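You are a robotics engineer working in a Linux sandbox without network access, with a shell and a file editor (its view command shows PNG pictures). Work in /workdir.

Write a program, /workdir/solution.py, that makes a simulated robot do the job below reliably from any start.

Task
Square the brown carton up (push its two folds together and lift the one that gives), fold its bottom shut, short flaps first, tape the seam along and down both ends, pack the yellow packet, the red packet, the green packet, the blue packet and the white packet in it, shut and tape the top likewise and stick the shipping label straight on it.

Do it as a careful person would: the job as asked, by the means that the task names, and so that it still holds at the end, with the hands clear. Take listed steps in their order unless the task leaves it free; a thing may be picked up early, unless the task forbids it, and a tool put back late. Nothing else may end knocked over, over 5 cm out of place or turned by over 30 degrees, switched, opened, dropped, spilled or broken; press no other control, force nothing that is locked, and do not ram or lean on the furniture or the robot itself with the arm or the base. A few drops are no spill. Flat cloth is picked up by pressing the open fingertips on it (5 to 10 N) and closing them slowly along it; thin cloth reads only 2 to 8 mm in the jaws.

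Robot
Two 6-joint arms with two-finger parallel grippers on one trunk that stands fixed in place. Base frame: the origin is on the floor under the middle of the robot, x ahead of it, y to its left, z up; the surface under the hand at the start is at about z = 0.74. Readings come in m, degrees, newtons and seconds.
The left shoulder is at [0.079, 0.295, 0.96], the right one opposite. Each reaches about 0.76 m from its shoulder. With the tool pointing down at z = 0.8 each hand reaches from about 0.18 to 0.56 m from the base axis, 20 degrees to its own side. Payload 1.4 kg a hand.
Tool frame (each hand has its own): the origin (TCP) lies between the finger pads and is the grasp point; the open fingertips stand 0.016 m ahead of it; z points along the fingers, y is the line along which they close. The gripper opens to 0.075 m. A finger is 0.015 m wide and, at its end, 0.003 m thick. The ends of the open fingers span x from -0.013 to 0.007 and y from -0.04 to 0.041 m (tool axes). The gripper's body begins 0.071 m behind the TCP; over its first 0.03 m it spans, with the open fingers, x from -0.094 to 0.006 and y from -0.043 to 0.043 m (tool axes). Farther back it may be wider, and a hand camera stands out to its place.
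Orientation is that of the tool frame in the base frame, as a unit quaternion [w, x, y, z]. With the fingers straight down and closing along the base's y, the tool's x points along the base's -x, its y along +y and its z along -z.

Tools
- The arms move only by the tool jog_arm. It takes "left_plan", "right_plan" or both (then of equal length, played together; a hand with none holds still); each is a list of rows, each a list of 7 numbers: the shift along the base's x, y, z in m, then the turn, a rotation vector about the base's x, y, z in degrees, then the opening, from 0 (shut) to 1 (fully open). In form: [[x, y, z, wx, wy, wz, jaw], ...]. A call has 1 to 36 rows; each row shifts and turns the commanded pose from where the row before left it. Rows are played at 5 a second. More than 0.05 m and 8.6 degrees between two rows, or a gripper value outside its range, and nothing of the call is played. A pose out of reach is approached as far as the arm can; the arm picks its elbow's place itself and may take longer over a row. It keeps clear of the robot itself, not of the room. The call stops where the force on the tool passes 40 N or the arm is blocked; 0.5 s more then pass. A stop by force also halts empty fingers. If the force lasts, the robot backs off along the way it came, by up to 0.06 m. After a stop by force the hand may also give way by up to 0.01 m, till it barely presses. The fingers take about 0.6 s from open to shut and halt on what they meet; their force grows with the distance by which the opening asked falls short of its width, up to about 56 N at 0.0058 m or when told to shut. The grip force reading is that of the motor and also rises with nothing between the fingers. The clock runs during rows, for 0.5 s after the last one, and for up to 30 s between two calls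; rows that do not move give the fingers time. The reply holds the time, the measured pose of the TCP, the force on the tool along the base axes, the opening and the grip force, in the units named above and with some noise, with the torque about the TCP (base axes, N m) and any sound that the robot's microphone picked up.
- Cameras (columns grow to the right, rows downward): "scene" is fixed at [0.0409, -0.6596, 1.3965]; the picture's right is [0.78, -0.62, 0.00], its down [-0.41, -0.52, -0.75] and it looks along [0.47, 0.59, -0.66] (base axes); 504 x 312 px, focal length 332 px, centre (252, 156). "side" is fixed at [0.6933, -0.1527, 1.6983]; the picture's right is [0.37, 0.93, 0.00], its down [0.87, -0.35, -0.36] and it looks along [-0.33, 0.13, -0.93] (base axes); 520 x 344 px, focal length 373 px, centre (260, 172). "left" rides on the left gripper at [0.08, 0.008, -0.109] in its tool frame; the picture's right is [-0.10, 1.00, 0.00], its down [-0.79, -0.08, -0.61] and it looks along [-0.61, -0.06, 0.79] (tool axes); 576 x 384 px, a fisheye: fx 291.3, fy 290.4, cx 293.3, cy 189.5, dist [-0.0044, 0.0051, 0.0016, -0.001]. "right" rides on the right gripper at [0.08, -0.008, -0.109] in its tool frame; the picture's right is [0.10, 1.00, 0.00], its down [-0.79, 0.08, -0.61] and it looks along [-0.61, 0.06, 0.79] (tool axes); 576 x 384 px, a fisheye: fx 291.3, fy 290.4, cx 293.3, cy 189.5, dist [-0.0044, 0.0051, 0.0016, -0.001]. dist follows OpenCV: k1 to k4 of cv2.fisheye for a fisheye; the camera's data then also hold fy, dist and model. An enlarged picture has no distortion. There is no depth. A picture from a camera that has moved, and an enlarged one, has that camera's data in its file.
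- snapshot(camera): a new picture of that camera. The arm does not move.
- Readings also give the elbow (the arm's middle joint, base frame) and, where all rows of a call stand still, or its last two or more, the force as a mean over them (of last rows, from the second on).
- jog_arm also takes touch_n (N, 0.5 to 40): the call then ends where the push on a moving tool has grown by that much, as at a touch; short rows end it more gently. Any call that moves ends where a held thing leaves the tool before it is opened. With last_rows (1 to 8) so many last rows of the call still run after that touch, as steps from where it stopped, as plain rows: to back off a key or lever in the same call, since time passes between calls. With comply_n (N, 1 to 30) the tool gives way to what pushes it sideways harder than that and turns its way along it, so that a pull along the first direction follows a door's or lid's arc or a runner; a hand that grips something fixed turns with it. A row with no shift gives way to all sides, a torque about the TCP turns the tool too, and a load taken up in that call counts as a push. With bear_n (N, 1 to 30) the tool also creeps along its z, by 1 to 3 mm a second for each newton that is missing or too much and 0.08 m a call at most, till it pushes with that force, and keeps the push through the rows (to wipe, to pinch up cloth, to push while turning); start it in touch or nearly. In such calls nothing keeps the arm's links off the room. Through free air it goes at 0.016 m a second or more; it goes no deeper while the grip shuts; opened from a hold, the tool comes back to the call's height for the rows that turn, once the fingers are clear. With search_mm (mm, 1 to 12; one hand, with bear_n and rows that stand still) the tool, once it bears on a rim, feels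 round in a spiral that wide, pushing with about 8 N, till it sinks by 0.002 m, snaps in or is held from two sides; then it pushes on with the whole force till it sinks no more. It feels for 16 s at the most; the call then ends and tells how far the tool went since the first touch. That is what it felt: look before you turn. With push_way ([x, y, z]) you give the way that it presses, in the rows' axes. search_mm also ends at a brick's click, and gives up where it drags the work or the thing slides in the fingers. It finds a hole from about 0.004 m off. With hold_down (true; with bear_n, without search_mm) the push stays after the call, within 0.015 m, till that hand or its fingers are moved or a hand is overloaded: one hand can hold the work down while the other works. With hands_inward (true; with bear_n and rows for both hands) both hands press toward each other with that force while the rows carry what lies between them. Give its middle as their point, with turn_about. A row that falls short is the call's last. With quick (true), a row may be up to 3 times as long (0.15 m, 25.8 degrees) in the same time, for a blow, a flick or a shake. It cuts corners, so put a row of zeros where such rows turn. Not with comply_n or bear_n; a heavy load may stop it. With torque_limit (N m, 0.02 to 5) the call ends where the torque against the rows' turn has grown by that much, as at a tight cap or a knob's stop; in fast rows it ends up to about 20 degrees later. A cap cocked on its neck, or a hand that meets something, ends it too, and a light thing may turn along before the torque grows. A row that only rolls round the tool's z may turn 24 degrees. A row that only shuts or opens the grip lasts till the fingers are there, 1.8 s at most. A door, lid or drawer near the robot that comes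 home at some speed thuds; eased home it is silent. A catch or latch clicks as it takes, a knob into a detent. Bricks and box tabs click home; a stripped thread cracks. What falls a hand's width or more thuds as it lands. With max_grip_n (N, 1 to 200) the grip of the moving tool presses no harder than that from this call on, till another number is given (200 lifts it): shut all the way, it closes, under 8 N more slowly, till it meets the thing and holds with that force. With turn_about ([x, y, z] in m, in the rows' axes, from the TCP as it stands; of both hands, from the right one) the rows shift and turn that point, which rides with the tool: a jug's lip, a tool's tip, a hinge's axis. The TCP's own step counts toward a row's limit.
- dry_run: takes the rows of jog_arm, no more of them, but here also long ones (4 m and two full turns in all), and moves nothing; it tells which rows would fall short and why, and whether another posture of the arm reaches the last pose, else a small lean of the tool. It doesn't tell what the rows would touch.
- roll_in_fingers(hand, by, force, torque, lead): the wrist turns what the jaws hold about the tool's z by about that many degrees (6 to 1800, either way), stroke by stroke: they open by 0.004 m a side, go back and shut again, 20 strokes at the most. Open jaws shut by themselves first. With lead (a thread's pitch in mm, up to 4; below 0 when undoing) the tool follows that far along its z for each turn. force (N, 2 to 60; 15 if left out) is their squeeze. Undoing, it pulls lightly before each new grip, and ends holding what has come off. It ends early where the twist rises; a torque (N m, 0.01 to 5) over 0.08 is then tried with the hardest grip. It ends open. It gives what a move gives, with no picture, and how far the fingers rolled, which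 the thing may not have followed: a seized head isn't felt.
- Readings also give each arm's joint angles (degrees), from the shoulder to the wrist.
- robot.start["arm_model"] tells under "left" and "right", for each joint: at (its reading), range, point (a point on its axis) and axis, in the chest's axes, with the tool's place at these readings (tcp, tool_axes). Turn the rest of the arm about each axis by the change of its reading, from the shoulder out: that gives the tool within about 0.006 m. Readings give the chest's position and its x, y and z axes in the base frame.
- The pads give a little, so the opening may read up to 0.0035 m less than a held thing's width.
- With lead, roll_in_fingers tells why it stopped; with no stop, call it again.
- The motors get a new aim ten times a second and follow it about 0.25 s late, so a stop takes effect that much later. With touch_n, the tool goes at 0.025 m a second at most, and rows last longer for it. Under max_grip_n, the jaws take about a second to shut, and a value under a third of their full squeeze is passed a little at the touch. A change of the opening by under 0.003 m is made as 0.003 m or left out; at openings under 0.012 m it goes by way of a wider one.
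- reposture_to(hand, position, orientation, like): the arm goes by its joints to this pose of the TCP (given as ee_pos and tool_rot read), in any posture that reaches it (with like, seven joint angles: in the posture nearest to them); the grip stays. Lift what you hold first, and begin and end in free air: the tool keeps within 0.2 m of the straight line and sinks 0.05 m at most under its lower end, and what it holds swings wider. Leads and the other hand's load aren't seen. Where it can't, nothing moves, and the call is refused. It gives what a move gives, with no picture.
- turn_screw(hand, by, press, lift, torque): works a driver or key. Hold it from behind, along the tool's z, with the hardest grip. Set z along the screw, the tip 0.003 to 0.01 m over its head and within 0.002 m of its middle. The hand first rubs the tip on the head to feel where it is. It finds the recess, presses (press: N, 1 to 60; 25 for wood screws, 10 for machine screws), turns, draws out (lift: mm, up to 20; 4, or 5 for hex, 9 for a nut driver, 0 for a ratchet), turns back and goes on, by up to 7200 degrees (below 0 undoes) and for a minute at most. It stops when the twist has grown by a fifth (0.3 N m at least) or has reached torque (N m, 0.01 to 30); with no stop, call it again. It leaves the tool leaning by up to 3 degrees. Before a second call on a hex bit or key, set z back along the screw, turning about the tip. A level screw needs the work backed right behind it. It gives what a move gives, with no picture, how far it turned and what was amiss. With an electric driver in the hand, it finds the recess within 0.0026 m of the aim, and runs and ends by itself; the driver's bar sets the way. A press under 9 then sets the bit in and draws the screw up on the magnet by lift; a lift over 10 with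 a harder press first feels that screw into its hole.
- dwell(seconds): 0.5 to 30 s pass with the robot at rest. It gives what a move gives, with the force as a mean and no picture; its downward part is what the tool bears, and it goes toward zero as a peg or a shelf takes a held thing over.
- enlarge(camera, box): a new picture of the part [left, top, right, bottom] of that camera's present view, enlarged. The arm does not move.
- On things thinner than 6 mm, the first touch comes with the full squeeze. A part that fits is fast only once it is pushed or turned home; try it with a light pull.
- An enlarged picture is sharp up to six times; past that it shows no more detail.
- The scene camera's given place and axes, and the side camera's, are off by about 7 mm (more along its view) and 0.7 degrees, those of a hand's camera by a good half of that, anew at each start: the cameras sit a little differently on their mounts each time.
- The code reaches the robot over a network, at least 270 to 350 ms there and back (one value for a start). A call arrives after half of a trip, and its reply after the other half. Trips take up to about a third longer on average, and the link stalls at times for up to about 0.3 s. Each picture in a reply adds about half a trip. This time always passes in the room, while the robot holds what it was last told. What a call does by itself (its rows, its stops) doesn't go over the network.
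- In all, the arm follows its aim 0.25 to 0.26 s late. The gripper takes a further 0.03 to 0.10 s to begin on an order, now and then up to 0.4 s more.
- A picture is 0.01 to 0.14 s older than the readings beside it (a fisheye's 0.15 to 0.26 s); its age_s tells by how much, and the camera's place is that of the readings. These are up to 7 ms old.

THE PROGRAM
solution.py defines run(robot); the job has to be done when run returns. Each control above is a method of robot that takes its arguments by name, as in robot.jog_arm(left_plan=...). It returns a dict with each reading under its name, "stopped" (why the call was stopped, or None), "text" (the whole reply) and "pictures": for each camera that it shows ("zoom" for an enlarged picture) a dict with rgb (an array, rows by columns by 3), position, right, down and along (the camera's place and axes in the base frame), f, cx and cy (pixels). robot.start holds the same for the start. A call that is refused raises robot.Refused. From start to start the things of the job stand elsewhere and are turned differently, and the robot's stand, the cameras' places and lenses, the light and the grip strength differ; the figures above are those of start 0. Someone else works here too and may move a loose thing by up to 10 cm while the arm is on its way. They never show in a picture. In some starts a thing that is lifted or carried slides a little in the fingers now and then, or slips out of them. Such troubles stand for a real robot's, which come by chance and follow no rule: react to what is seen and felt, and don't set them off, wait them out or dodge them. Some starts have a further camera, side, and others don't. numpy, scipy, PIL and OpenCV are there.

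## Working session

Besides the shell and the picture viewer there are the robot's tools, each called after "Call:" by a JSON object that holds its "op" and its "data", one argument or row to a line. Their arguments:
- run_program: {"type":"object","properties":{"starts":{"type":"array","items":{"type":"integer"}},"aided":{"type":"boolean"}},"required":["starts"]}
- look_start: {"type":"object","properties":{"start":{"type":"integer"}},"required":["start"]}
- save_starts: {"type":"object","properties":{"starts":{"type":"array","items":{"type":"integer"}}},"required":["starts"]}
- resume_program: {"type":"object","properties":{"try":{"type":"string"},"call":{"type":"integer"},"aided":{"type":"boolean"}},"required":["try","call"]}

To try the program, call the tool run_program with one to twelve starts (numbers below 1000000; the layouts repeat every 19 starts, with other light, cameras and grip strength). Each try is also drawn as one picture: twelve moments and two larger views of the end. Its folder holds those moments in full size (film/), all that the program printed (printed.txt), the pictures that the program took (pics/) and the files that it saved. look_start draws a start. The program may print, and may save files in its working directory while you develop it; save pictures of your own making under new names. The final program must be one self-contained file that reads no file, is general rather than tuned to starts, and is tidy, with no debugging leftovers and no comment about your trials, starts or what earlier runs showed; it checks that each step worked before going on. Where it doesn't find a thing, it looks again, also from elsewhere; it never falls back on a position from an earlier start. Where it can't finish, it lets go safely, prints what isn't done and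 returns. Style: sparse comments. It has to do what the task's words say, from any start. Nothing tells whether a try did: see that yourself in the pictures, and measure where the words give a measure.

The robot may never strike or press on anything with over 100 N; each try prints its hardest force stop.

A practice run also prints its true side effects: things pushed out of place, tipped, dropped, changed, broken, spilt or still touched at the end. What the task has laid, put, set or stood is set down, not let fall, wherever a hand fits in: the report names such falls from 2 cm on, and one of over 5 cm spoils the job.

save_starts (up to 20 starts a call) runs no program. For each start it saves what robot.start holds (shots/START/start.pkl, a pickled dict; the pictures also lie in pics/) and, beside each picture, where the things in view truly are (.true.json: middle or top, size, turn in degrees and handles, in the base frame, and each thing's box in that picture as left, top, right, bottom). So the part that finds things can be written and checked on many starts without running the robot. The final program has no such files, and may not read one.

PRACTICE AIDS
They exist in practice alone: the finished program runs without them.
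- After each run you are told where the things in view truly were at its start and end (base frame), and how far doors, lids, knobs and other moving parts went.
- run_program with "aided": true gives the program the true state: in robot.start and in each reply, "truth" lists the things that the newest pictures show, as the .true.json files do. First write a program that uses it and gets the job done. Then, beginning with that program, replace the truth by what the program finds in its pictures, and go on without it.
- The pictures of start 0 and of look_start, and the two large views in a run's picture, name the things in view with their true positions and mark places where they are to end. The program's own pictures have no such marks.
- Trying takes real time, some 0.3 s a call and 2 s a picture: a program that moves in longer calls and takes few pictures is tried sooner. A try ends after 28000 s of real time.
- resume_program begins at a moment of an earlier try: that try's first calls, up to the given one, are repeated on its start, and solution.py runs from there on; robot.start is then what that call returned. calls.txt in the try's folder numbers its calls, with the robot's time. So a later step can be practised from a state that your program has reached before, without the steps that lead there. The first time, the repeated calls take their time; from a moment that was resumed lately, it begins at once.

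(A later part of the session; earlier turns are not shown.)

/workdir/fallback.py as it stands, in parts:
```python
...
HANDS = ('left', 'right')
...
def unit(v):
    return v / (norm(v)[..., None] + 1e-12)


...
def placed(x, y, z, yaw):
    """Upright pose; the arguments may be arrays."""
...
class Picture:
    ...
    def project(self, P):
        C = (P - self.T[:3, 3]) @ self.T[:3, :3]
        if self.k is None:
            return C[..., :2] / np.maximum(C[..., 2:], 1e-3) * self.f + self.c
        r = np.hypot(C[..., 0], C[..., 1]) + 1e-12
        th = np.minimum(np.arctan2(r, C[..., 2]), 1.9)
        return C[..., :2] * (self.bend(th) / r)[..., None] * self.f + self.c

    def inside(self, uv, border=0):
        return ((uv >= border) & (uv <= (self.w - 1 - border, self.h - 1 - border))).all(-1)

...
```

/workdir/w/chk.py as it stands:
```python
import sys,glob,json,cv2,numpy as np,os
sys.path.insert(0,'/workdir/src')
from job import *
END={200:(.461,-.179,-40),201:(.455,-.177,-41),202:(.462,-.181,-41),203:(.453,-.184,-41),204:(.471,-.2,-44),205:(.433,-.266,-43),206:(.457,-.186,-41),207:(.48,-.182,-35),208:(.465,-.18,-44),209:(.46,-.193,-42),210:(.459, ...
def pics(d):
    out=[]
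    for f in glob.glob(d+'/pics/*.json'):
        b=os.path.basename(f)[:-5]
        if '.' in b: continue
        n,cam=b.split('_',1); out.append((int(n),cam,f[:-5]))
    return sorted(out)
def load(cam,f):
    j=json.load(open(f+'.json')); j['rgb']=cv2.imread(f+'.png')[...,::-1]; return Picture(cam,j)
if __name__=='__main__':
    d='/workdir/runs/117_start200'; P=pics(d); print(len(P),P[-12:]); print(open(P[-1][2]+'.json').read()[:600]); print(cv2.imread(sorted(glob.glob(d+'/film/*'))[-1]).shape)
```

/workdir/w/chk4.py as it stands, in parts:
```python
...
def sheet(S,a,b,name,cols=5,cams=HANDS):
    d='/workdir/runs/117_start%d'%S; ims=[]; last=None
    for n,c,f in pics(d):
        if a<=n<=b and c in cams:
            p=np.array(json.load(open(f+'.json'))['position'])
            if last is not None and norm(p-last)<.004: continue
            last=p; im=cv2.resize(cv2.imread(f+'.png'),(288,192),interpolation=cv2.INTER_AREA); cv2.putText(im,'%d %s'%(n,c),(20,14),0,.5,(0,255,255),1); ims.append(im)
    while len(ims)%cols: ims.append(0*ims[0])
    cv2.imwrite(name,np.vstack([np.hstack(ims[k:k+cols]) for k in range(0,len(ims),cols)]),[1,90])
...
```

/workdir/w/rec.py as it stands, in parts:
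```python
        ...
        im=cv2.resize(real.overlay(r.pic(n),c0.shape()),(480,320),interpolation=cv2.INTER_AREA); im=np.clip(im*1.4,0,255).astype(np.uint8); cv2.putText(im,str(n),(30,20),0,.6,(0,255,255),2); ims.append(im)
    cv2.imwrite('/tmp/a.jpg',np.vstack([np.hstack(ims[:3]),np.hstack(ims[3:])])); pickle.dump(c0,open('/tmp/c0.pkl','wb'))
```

```bash
cd /workdir; ls runs/117_start203 runs/117_start203/film; ls runs/117_start203/pics | sed 's/^[0-9]*_//' | sort | uniq -c; sed -n 1122,1413p solution.py
```

```text
runs/117_start203:
calls.txt
film
film.png
pics
printed.txt
solution.py

runs/117_start203/film:
00_0s.png
01_49s.png
02_95s.png
03_151s.png
04_251s.png
05_401s.png
06_662s.png
07_822s.png
08_1022s.png
09_1264s.png
10_1558s.png
11_1837s.png
    164 left.json
    164 left.png
    130 right.json
    130 right.png
      1 scene.json
      1 scene.png
      1 side.json
      1 side.png
# ---------------------------------------------------------------- the room

UNEXPLORED = [Box(pose((0.65, 0, TABLE)), (1, 2, 0.2)), Box(pose((0.8, 0, 0.9)), (0.44, 2, 0.6))]
RESTING = (PACKET, PACKET[[0, 2, 1]], PACKET[[1, 2, 0]])
FEEDER_IN_LABEL = pose((0, 0.026, -0.0375))
GOOD = 0.5


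def step_in(profile, first, last):
    """The index from first to last at which a profile rises most."""
    return max(range(max(first, 3), min(last, len(profile) - 3)), key=lambda k: sum(profile[k:k + 3]) - sum(profile[k - 3:k]))


def shift_between(A, B):
    return norm((A - B)[:3, 3]) + 0.001 * abs(wrap(heading(A[:, 0]) - heading(B[:, 0]), 180))


def outline(box):
    return [apply(box.T, p) for p in block(2 * box.half + 0.01)]


class Room:
    """What stands where, as far as it has been seen."""

    def __init__(self, rig):
        self.rig, self.eyes = rig, Eyes(rig)
        self.where, self.size, self.carton = {}, {colour: PACKET for colour in COLOURS}, None
        self.guesses, self.views, self.missing = [], [], set()
        self.edge = self.right_edge = self.wood = None
        rig.things['unexplored'] = UNEXPLORED

    def parts(self, name, T):
        if name == 'gun':
            return [Box(T @ pose(middle), size) for middle, size in GUN_BOXES]
        if name == 'label':
            return [Box(T @ FEEDER_IN_LABEL, FEEDER), Box(T, (*LABEL, 0.002))]
        return [Box(T, self.size[name])]

    def put(self, name, T):
        self.where[name], self.rig.things[name] = T, self.parts(name, T)

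    def put_carton(self, carton):
        self.carton, self.rig.things['carton'] = carton, carton.boxes()

    def tour(self, spread=0):
        """Pictures of the whole table by both hands."""
        pictures = []
        for h in HANDS:
            self.rig.park(OTHER[h])
            for q in LOOKING_POSTURES + self.rig.rng.uniform(-spread, spread, LOOKING_POSTURES.shape):
                self.rig.travel(h, q, STROKE)
                pictures.append(self.eyes.take(h))
        return pictures

    def viewpoint(self, h, points, earlier, ignore):
        """A posture from which the camera has a free view of the points, unlike the earlier ones."""
        rig, arm, n, between = self.rig, self.rig.arm[h], 3000, self.rig.rng.uniform
        middle = points.mean(0)
        radius = norm(points - middle).max()
        turn, up, tilt, roll = np.radians([between(0, 360, n), between(40, 88, n), between(10, 26, n), between(0, 360, n)])
        way = np.stack([np.cos(turn) * np.cos(up), np.sin(turn) * np.cos(up), np.sin(up)], -1)
        sight = np.stack([-np.sin(tilt), between(-0.25, 0.25, n), np.cos(tilt)], -1)
        R = tool(-way, np.stack([np.cos(roll), np.sin(roll), 0 * roll], -1)) @ np.swapaxes(tool(sight, X), 1, 2)
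        eye = middle + way * (between(0.2, 0.33, (n, 1)) + 0.7 * radius)
        q, margin = arm.ik(pose(eye - R @ self.eyes.mount[h][:3, 3], R))
        keep = (margin > 6) & (np.abs(q[:, 4] - 90) < 65) & (eye[:, 0] > SHELF.half[0])
        q, eye, way, R = q[keep], eye[keep], way[keep], R[keep] @ self.eyes.mount[h][:3, :3]
        seen = self.eyes.bare[h].shows((points - eye[:, None]) @ R)
        cost = norm((q - rig.joints(h)) * (1.5, 1.5, 1, 0.7, 0.7, 0.5)) / 500 + 0.5 * norm(eye - middle)
        for picture in earlier:
            cost += 2 * np.maximum(way @ unit(picture.T[:3, 3] - middle) - 0.7, 0)
        best = np.argsort(cost - seen.mean(1))[:150]
        best = best[rig.clearance(h, q[best], jaw=STROKE) > 0.025][:40]
        require(len(best), f'the {h} hand finds no place to look from')
        rays = points[:, None] + (eye[best, None, None] - points[:, None]) * np.linspace(0.05, 0.95, 16)[:, None]
        rays = np.pad(rays, ((0, 0),) * 3 + ((0, 1),), constant_values=0.008)
        other = rig.arm[OTHER[h]].balls(rig.joints(OTHER[h]))
        clear = (gap(rays, other) > 0) & (box_gap(rays, rig.boxes(('unexplored', *ignore))) > 0)
        return q[best[np.argmin(cost[best] - (seen[best] & clear).mean(1))]]

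    def look(self, hands, points, ignore, earlier=()):
        pictures = []
        for h in hands:
            self.rig.travel(h, self.viewpoint(h, points, [*earlier, *pictures], ignore), STROKE)
            pictures.append(self.eyes.take(h))
            self.rig.idle.add(h)
        return pictures

    def clutter(self, but=()):
        """Polygons that may look like card."""
        boxes = [box for name, boxes in self.rig.things.items() if name not in ('carton', 'unexplored', *but) for box in boxes]
        return [traced(rectangle(0.1, 1.2, self.wood - 0.005, 1, TABLE), 10)] + [p for box in boxes for p in outline(box)]

    def survey(self, pictures):
        table, card = (fused(pictures, kind, TABLE) for kind in ('table', 'card'))
        row, column = (lambda x: round((x - SEARCH_CORNER[0]) / SEARCH_RES)), (lambda y: round((y - SEARCH_CORNER[1]) / SEARCH_RES))
        top = np.maximum(table, card)
        near = step_in(top[:, column(-0.5):column(0.3)].mean(1), row(0.1), row(0.36))
        wood = step_in((card - table)[near + 3:near + 110].mean(0), column(0.1), column(0.5))
        right = step_in(top[near + 3:near + 70].mean(0), wood - 235, wood - 215)
        self.edge = SEARCH_CORNER[0] + near * SEARCH_RES
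        self.right_edge, self.wood = SEARCH_CORNER[1] + vec(right, wood) * SEARCH_RES
        x, y, yaw = grid(self.edge + np.arange(0.36, 0.6, 0.012), self.wood - np.arange(0.25, 0.72, 0.015), range(-15, 16, 3)).T
        sheet = leaflet_among(pictures, placed(x, y, TABLE, yaw)) @ LEAFLET_SLOPE
        self.rig.things['leaflet'] = [Box(sheet @ pose((0.15, 0, -0.045)), (0.32, 0.44, 0.1))]
        for name in ('gun', 'label', 'green', 'blue', 'red', 'yellow', 'white'):
            if not self.pick_out(name, pictures):
                self.hunt(name)
        x, y, yaw = search(pictures, FLAT_SHAPE, TABLE, range(-175, 0, 5), 1, lambda x, y: y < self.wood - 0.15)[0]
        self.put_carton(Carton(x, y, yaw, shear=FLAT_SHEAR))
        self.fit_carton(best_views(pictures, self.carton.shape(), 5), [self.carton])
        del self.rig.things['unexplored']

    def forms(self, name, tumbled):
        """(shape, height of its origin, size) for the ways in which a thing may lie."""
        if name in COLOURS:
            return ([(packet_shape(name, size), TABLE + size[2] / 2, size) for size in RESTING] if tumbled
                    else [(packet_shape(name), TABLE + PACKET[2] / 2, PACKET)])
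        return [(GUN_SHAPE, TABLE + 0.029, None) if name == 'gun' else (LABEL_SHAPE, TABLE + FEEDER[2], None)]

    def on_flat(self, x, y):
        flat = self.carton
        return flat is not None and flat.shear > 80 and bool((np.abs(apply(inv(flat.at(0)), (x, y, 0))[:2]) < (0.2, 0.13)).all())

    def pick_out(self, name, pictures, near=None, tumbled=False, enough=GOOD):
        """Finds a thing in pictures, anywhere or where it was; True if it is there."""
        others = self.rig.boxes((name, 'carton', 'unexplored', *self.missing))
        yaws = range(-140, -39, 10) if name == 'label' else range(0, 360, 10)

        def vacant(x, y):
            free = [box.distance(np.stack([x, y, 0 * x + TABLE + 0.02], -1)) > 0.012 for box in others] + [x > self.edge]
            if tumbled and name in self.where:
                free.append(np.hypot(x - self.where[name][0, 3], y - self.where[name][1, 3]) < 0.28)
            return np.all(free, 0)

        results = []
        for shape, z, size in self.forms(name, tumbled):
            for start in search(pictures, shape, z, yaws, 3, vacant) if near is None else [vec(*near[:2, 3], heading(near[:, 0]))]:
                def place(v):
                    return placed(v[0], v[1], z + 0.01 * (name in COLOURS and self.on_flat(*start[:2])), v[2])

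                views = best_views(pictures, moved(shape, place(start)), 4)
                if len(views) > tumbled:
                    v, quality = fit(views, lambda v: moved(shape, place(v)), start, (0.006, 0.006, 4))
                    if (near is not None or vacant(*v[:2])) and (size is None or has_colour(views, name, place(v), size)):
                        results.append((quality, place(v), size))
                        if quality > 0.7:
                            break
        quality, T, size = max(results, key=lambda r: r[0], default=(0, None, None))
        if quality < enough:
            return False
        self.size[name] = size
        self.put(name, T)
        self.missing.discard(name)
        return True

    def any_way_up(self, name, pictures, *near):
        passes = ((False, 0.68), (True, GOOD), (False, GOOD)) if name in COLOURS else ((False, GOOD),)
        return any(self.pick_out(name, pictures, place, *how) for how in passes for place in (*near, None))

    def again(self, name, pictures):
        """Finds a thing that has been seen before."""
        return self.any_way_up(name, pictures, self.where[name])

    def still_there(self, name, picture, within):
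        before, size = self.where[name], self.size.get(name)
        if self.pick_out(name, [picture], before) and shift_between(before, self.where[name]) < within:
            return True
        self.size[name] = size
        self.put(name, before)
        return False

    def check(self, h, name):
        """Makes sure of a thing's place with this hand's camera, from where it is or else from better places."""
        picture, before = self.eyes.take(h), self.where[name]
        if self.still_there(name, picture, 0.02):
            return True
        if not self.again(name, [picture] + self.look([h, h], circle(before[:3, 3], 0.12, 8), ignore=[name])):
            self.lose(name, before[:3, 3])
            raise Trouble(f'the {name} is not where it was')
        return False

    def drag(self, h, name, top, way):
        """A fingertip on a thing's top draws it this way along the table."""
        rig, out = self.rig, level(heading(top - self.rig.arm[h].base))
        path = [rig.arm[h].nearest(tip(top + s * way, tool(out * tan(30) - Z, -out)), keep=8) for s in np.linspace(0, 1, 6)]
        rig.travel(h, rig.arm[h].nearest(hover(path[0], 0.05)), 0)
        rig.move(h, [hover(path[0], 0.01), Press(path[0], -Z * 8)], step=0.008, hold=1)
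        self.put(name, shifted(self.where[name], way))
        rig.move(h, [Press(T, 5 * unit(way) - Z * 9) for T in path], step=0.008, hold=1)
        rig.move(h, [path[-1], hover(path[-1], 0.06)], step=0.012)
        self.hunt(name)

    def lose(self, name, near):
        self.where[name] = placed(*near[:2], TABLE, 0)
        self.rig.things[name] = [Box(self.where[name], (0.2, 0.2, 0.12))]
        self.missing.add(name)

    def in_carton(self, colour, pictures):
        """Finds a packet that lies in the open carton."""
        a, w, layer, yaw = grid(np.linspace(-0.07, 0.07, 15), np.linspace(-0.04, 0.04, 9), (0.5, 1.5), range(0, 180, 45)).T
        places = self.carton.at(FLOOR) @ placed(a, w, layer * PACKET[2], yaw)
        shares = np.max([coloured(p, colour, places, PACKET) for p in pictures], 0)
        if shares.max() < (0.6 if colour == 'white' else 0.3):
            return False
        self.put(colour, places[shares.argmax()])
        self.missing.discard(colour)
        return True

    def hunt(self, name):
        """Looks for a thing round its last place, in the carton and then all over the table."""
        inside = name in COLOURS and self.carton and self.carton.standing and self.carton.floored
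        places = [vec(self.edge + x, y, TABLE) for y in (0.2, -0.05, -0.4) for x in (0.13, 0.37)]
        if name in self.where:
            last = self.where[name][:3, 3]
            places = [last] + ([self.carton.at(FLOOR)[:3, 3]] if inside else []) + sorted(places, key=lambda p: norm(p - last))
        for place in places:
            h, within = 'left' if place[1] > -0.1 else 'right', inside and self.carton.covers(place)
            self.rig.park(OTHER[h])
            pictures = self.look([h, h], circle(place, 0.07 if within else 0.12, 8), ignore=[name])
            if within and self.in_carton(name, pictures) or self.any_way_up(name, pictures):
                return
        raise Trouble(f'the {name} is nowhere to be seen')

    def fit_carton(self, pictures, guesses, free=(), reach=0.0):
        """Fits the best of the guesses, tried within reach of where they stand; True if that matches."""
        names, clutter = ('x', 'y', 'yaw', *free), self.clutter()
        windows = [Window(p, guesses[0].shape(), reach + 0.1, clutter) for p in pictures]
        span = np.arange(-reach, reach + 0.001, 0.03)
        guesses = [replace(c, x=c.x + dx, y=c.y + dy) for c in guesses for dx, dy in grid(span, span)]
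        guess = max(guesses, key=lambda c: sum(w.score(shape) for shape in [c.shape()] for w in windows))

        def carton_at(v):
            carton = replace(guess, **dict(zip(names, map(float, v))))
            return replace(carton, shear=FLAT_SHEAR if carton.shear > 80 else max(carton.shear, -45))

        v, quality = fit(pictures, lambda v: carton_at(v).shape(), [getattr(guess, name) for name in names],
                         (0.012, 0.012, 4) + (8,) * len(free), clutter)
        if quality > GOOD:
            self.put_carton(carton_at(v))
        return quality > GOOD

    def see_carton(self, hands=HANDS, free=()):
        guesses, self.views, reach = self.guesses or [self.carton], [], 0
        for _ in range(3):
            self.views += self.look(hands, guesses[0].plates()[[0, 1, 3, 4, 6, 7, 9, 10], 2:].reshape(-1, 3), ignore=['carton'])
            if not self.fit_carton(self.views, guesses, free, reach):
                reach += 0.12
            elif min(math.hypot(c.x - self.carton.x, c.y - self.carton.y) for c in guesses) > 0.05:
                guesses, reach = [self.carton] + guesses, 0
            else:
                if any(c.floored and not c.standing for c in guesses):
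                    self.tell_way_up()
                self.guesses = []
                return self.carton
        raise Trouble('the carton is not as expected')

    def band(self, z, across):
        return apply(self.carton.at(z), grid(np.linspace(-0.11, 0.11, 23), np.linspace(-across, across, 5), [0]))

    def on_top(self, kind, z, across):
        """How much of a band along the carton's top shows this kind of surface in the last views."""
        seen = votes(self.views, kind, self.band(z, across))
        return (seen > 0).sum() / max((seen != 0).sum(), 1)

    def seam_taped(self):
        """Glare hides the tape's colour, but not in the same place in every view."""
        seam = self.band(self.see_carton().rim()[2, 3], 0.004)
        for hands in ((), HANDS, HANDS):
            self.views += self.look(hands, seam[::8], ['carton'], self.views)
            if np.any([votes([p], 'tape', seam) > 0 for p in self.views], 0).mean() > 0.9:
                return True
        return False

    def end_taped(self):
        """Tape on the left end wall is of a stronger colour than the card beside it."""
        wall = apply(self.see_carton().rim(), grid([-HALF_LONG], (0, -0.055, 0.055), np.linspace(-0.015, -0.042, 4)))
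        picture, = self.look(['left'], wall, ())
        middle, *beside = picture.sample(cv2.blur(Colours(picture).strength, (5, 5)), picture.project(wall)).reshape(3, -1)
        return bool(picture.shows(wall).all() and (middle - np.mean(beside, 0) > 0.1).all())

    def tell_way_up(self):
        """With one end shut the outline is much the same every way up, but the top is taped, plain or open."""
        seen = self.carton
        if self.on_top('tape', TABLE + 0.189, 0.01) > 0.4:
            carton = Carton(seen.x, seen.y, seen.yaw, standing=True, near=90, far=90, ends=90)
        else:
            carton = Carton(seen.x, seen.y, seen.yaw, standing=self.on_top('lit', TABLE + 0.18, 0.05) < 0.55, floored=True)
        if carton != seen and not self.fit_carton(self.views, [carton]):
            self.put_carton(carton)
```

```bash
cd /workdir/w; cat > chk5.py <<'E'
from chk import *
import sys
def rect(p,o,u,v,W,H):
    s,t=np.meshgrid(np.linspace(-1,1,W),np.linspace(-1,1,H)); uv=p.project(o+s[...,None]*u+t[...,None]*v).astype(np.float32)
    im=cv2.remap(p.rgb,uv[...,0],uv[...,1],cv2.INTER_CUBIC).astype(np.float32); m=np.median(im[H//3:2*H//3,W//3:2*W//3].max(-1))
    return np.clip(im*min(170/max(m,1),3),0,255).astype(np.uint8)
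rows=[]
for S in (203,204,210,211):
    x,y,yaw=END[S]; d='/workdir/runs/117_start%d'%S; P=pics(d); last=P[-1][0]; C=placed(x,y,.792,yaw); ax,ay=C[:3,0],C[:3,1]
    L=[(n,load(c,f)) for n,c,f in P if n>last-110 and c in HANDS]
    o=C[:3,3]+.124*ax; u=.115*ay; v=-.075*Z
    def w(p):
        e=p.T[:3,3]-o; return (unit(e)@ax)*p.inside(p.project(np.array([o+v*.6,o-v*.6,o]))).mean()
    L.sort(key=lambda t:-w(t[1])); print(S,last,[(n,p.name,round(w(p),2)) for n,p in L[:6]], cv2.imread(d+'/film.png').shape)
    row=[]
    for n,p in L[:4]:
        im=cv2.resize(p.rgb,(360,240),interpolation=cv2.INTER_AREA).copy(); cv2.putText(im,'%d #%d'%(S,n),(20,16),0,.5,(255,255,0),1); row.append(im)
    rows.append(np.hstack(row))
cv2.imwrite('/tmp/a.jpg',np.vstack(rows)[...,::-1],[1,92])
E
python3 chk5.py; for s in 203 204 210 211; do python3 -c "
import json
for c in ('scene','side'):
    try: print($s,c,json.load(open('/workdir/runs/117_start$s/pics/000_%s.json'%c))['position'])
    except Exception as e: pass"; done
```

```text
203 1063 [(1063, 'right', np.float64(0.14)), (991, 'right', np.float64(0.03)), (993, 'right', np.float64(0.03)), (995, 'right', np.float64(0.03)), (997, 'right', np.float64(0.03)), (959, 'right', np.float64(-0.0))] (1000, 1280, 3)
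204 1034 [(1034, 'right', np.float64(0.15)), (927, 'right', np.float64(0.0)), (929, 'right', np.float64(0.0)), (931, 'right', np.float64(0.0)), (933, 'right', np.float64(0.0)), (942, 'right', np.float64(-0.0))] (1000, 1280, 3)
210 1008 [(899, 'right', np.float64(0.0)), (907, 'right', np.float64(-0.0)), (909, 'right', np.float64(-0.0)), (911, 'right', np.float64(-0.0)), (913, 'right', np.float64(-0.0)), (948, 'left', np.float64(-0.0))] (1000, 1280, 3)
211 1019 [(1019, 'right', np.float64(0.08)), (955, 'right', np.float64(0.01)), (957, 'right', np.float64(0.01)), (959, 'right', np.float64(0.01)), (961, 'right', np.float64(0.01)), (911, 'right', np.float64(0.0))] (1000, 1280, 3)
203 scene [-0.0036, -0.6897, 1.3943]
203 side [0.6965, -0.2582, 1.7165]
204 scene [0.0027, -0.7286, 1.4242]
204 side [0.5134, -0.0758, 1.8839]
210 scene [0.6057, 0.7478, 1.3856]
210 side [0.1487, 0.334, 1.7453]
211 scene [0.7982, 0.3382, 1.5708]
211 side [0.1736, -0.1591, 1.7494]
```

View /tmp/a.jpg

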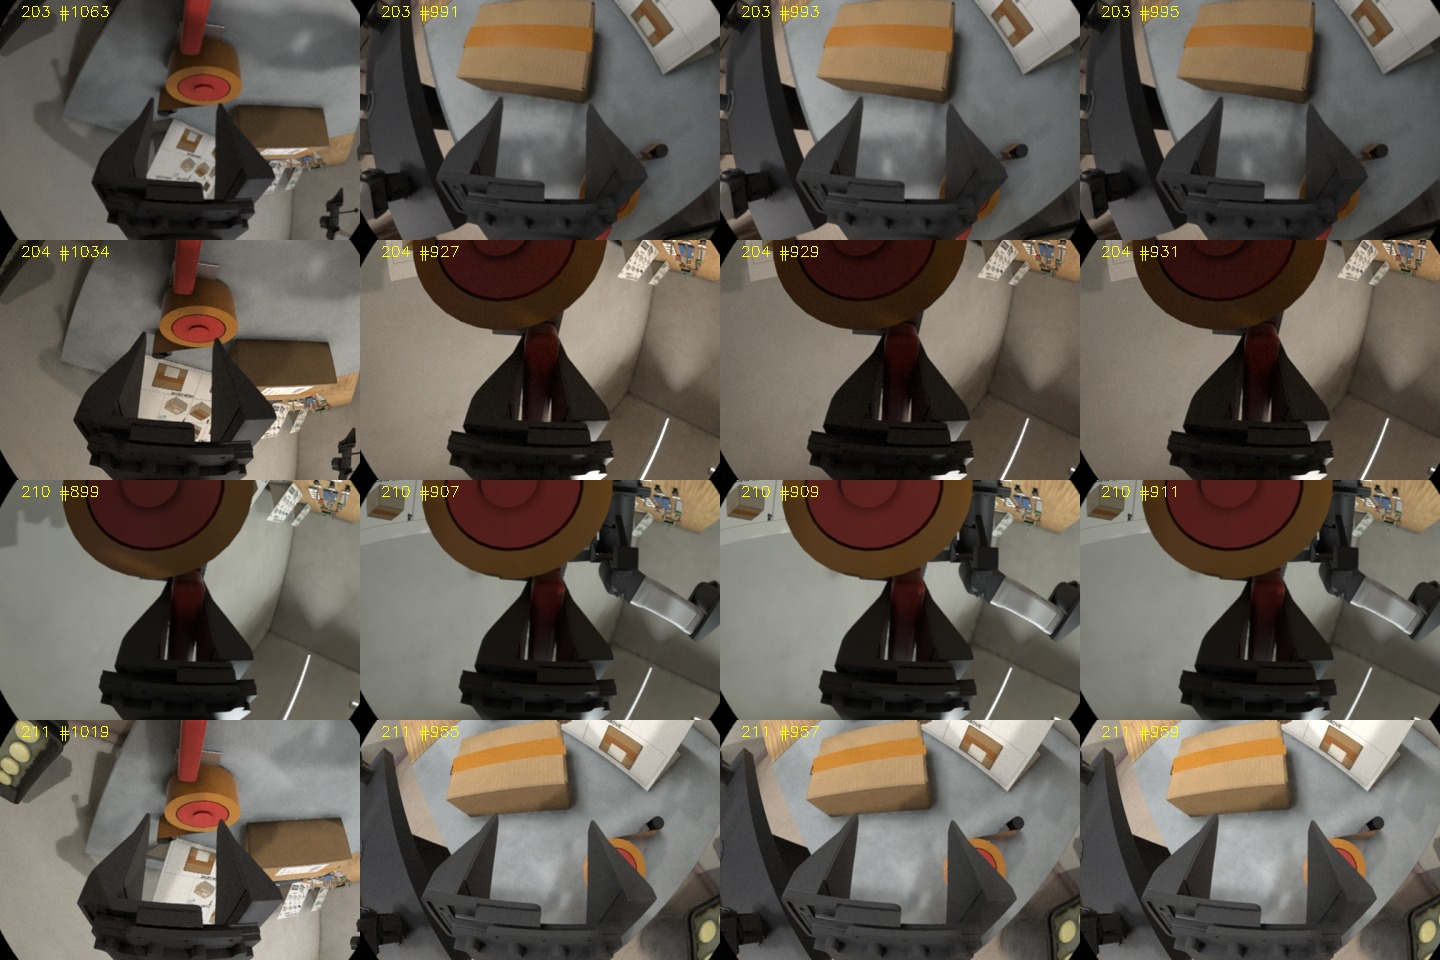

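```bash
cd /workdir/w; python3 -c "
import cv2,numpy as np
I=[cv2.imread('/workdir/runs/117_start%d/film.png'%s)[600:] for s in (203,204,210,211)]
cv2.imwrite('/tmp/a.jpg',np.vstack(I),[1,92])"
```

```text
(no output)
```

View /tmp/a.jpg

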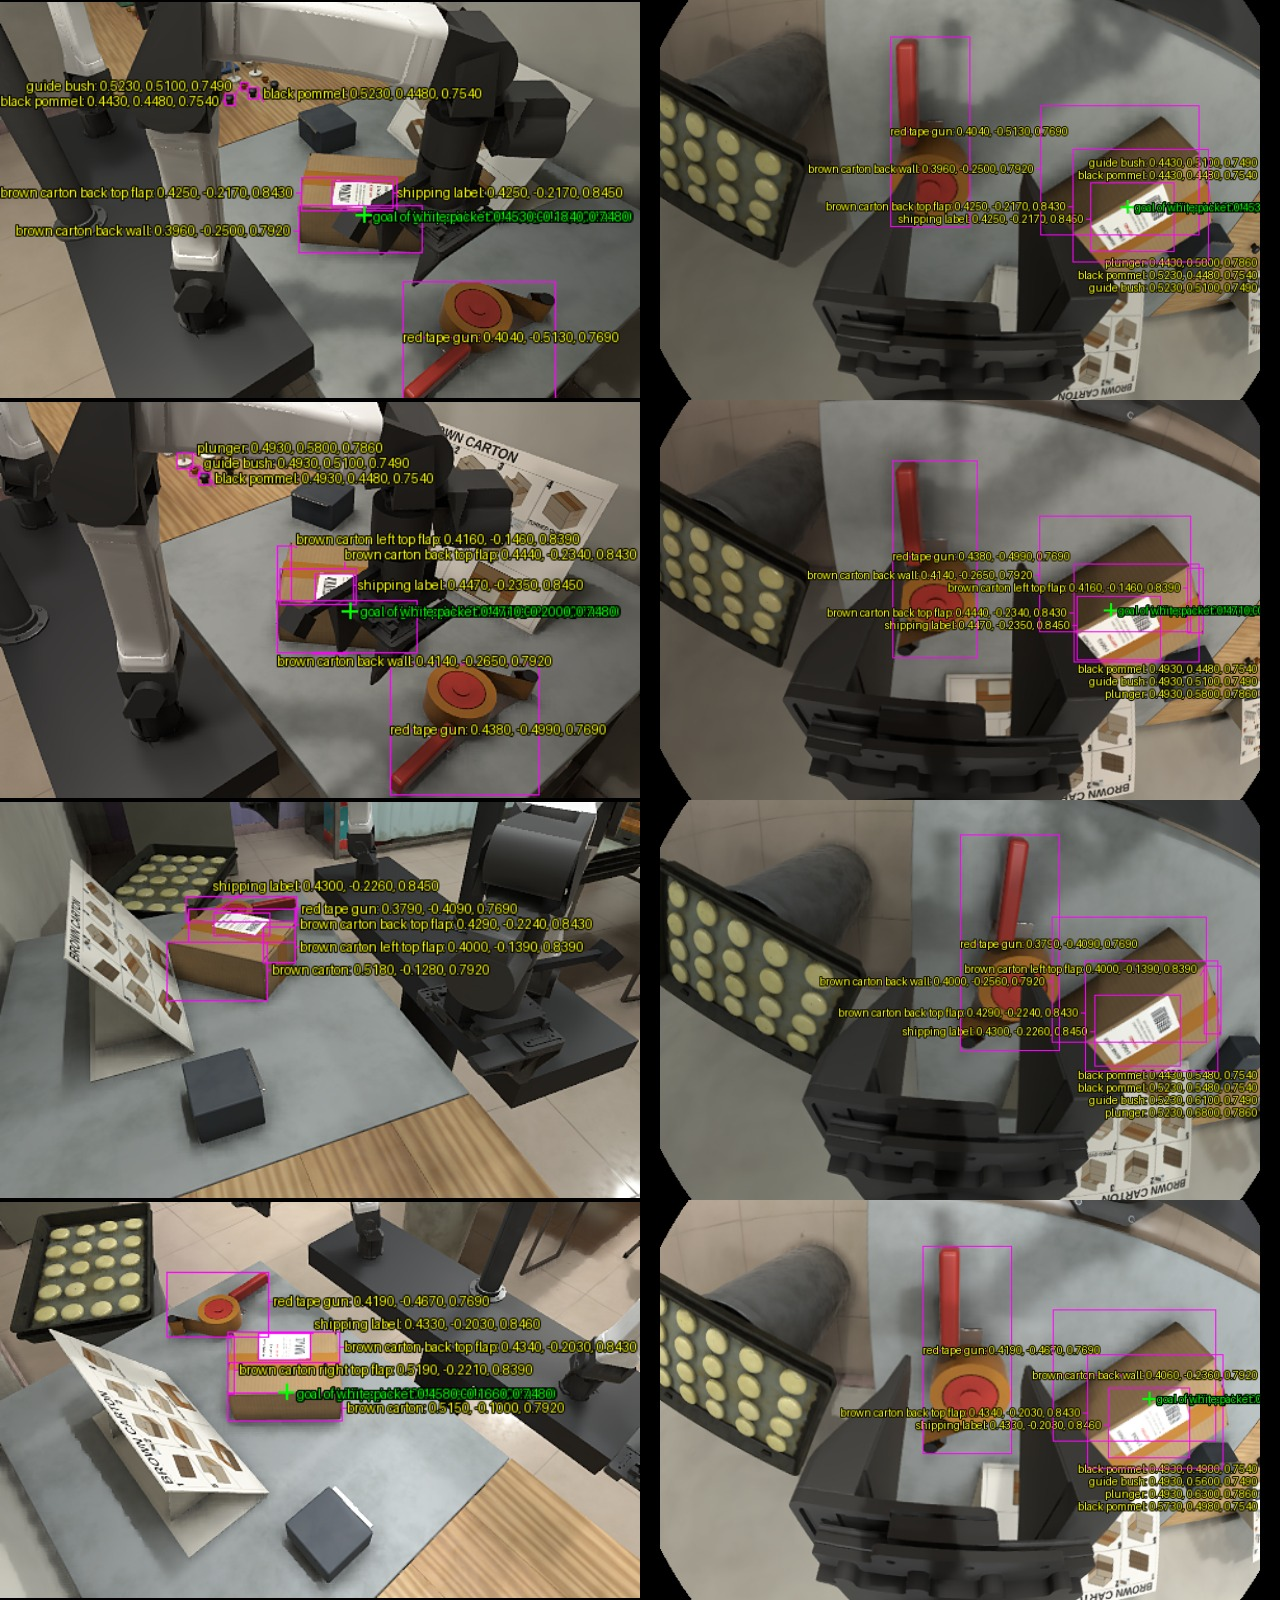

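```bash
cd /workdir; cat runs/117_start205/printed.txt; head -c 900 runs/117_start205/calls.txt; echo; wc runs/117_start205/calls.txt; cat runs/117_start207/printed.txt
```

```text
taping the bottom: the tape does not take on the left end
taping the bottom: the tape does not take on the left end
taping the bottom: the tape does not cover the seam
taping the bottom: the tape does not take on the left end
taping the bottom: the tape does not take on the left end
packing the yellow packet: the yellow packet is not seen in the carton
packing the white packet: right hand out of reach, approached as far as the arm can: row 2 (row 2: joint 4 at its end (1 is at the shoulder); short by 0.014 m and 1.0 degrees)
1 1.9 s jog_arm
2 5.4 s jog_arm
3 6.8 s dwell
4 7.2 s snapshot
5 10.6 s jog_arm
6 11.9 s dwell
7 12.3 s snapshot
8 13.9 s dwell
9 14.2 s snapshot
10 15.8 s dwell
11 16.1 s snapshot
12 17.6 s dwell
13 18.0 s snapshot
14 23.1 s jog_arm
15 24.4 s dwell
16 24.8 s snapshot
17 31.9 s jog_arm
18 33.3 s dwell
19 33.7 s snapshot
20 35.1 s dwell
21 35.5 s snapshot
22 37.0 s dwell
23 37.4 s snapshot
24 38.9 s dwell
25 39.4 s snapshot
26 41.2 s jog_arm
27 42.6 s dwell
28 42.9 s snapshot
29 44.4 s dwell
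30 44.8 s snapshot
31 46.3 s dwell
32 46.6 s snapshot
33 48.2 s dwell
34 48.5 s snapshot
35 51.4 s jog_arm
36 52.8 s dwell
37 53.1 s snapshot
38 54.6 s dwell
39 55.0 s snapshot
40 56.5 s dwell
41 56.9 s snapshot
42 58.5 s dwell
43 58.8 s snapshot
44 61.7 s jog_arm
45 63.1 s dwell
46 63.5 s snapshot
47 65.0 s dwell
48 65.3 s snapshot
49 66.8 s dwell
50 67.2 s snapshot
51 68.7 s dwell
52 69.0 s snapshot
 1428  5712 29394 runs/117_start205/calls.txt
looking round: the views do not agree
making room: the green packet has moved
packing the white packet: stopped in row 7 (right hand): the force on the tool passed its limit at 40 N (the readings are from after the stop); the commanded pose is now the measured one
taping the top: the tape does not take on the left end
```

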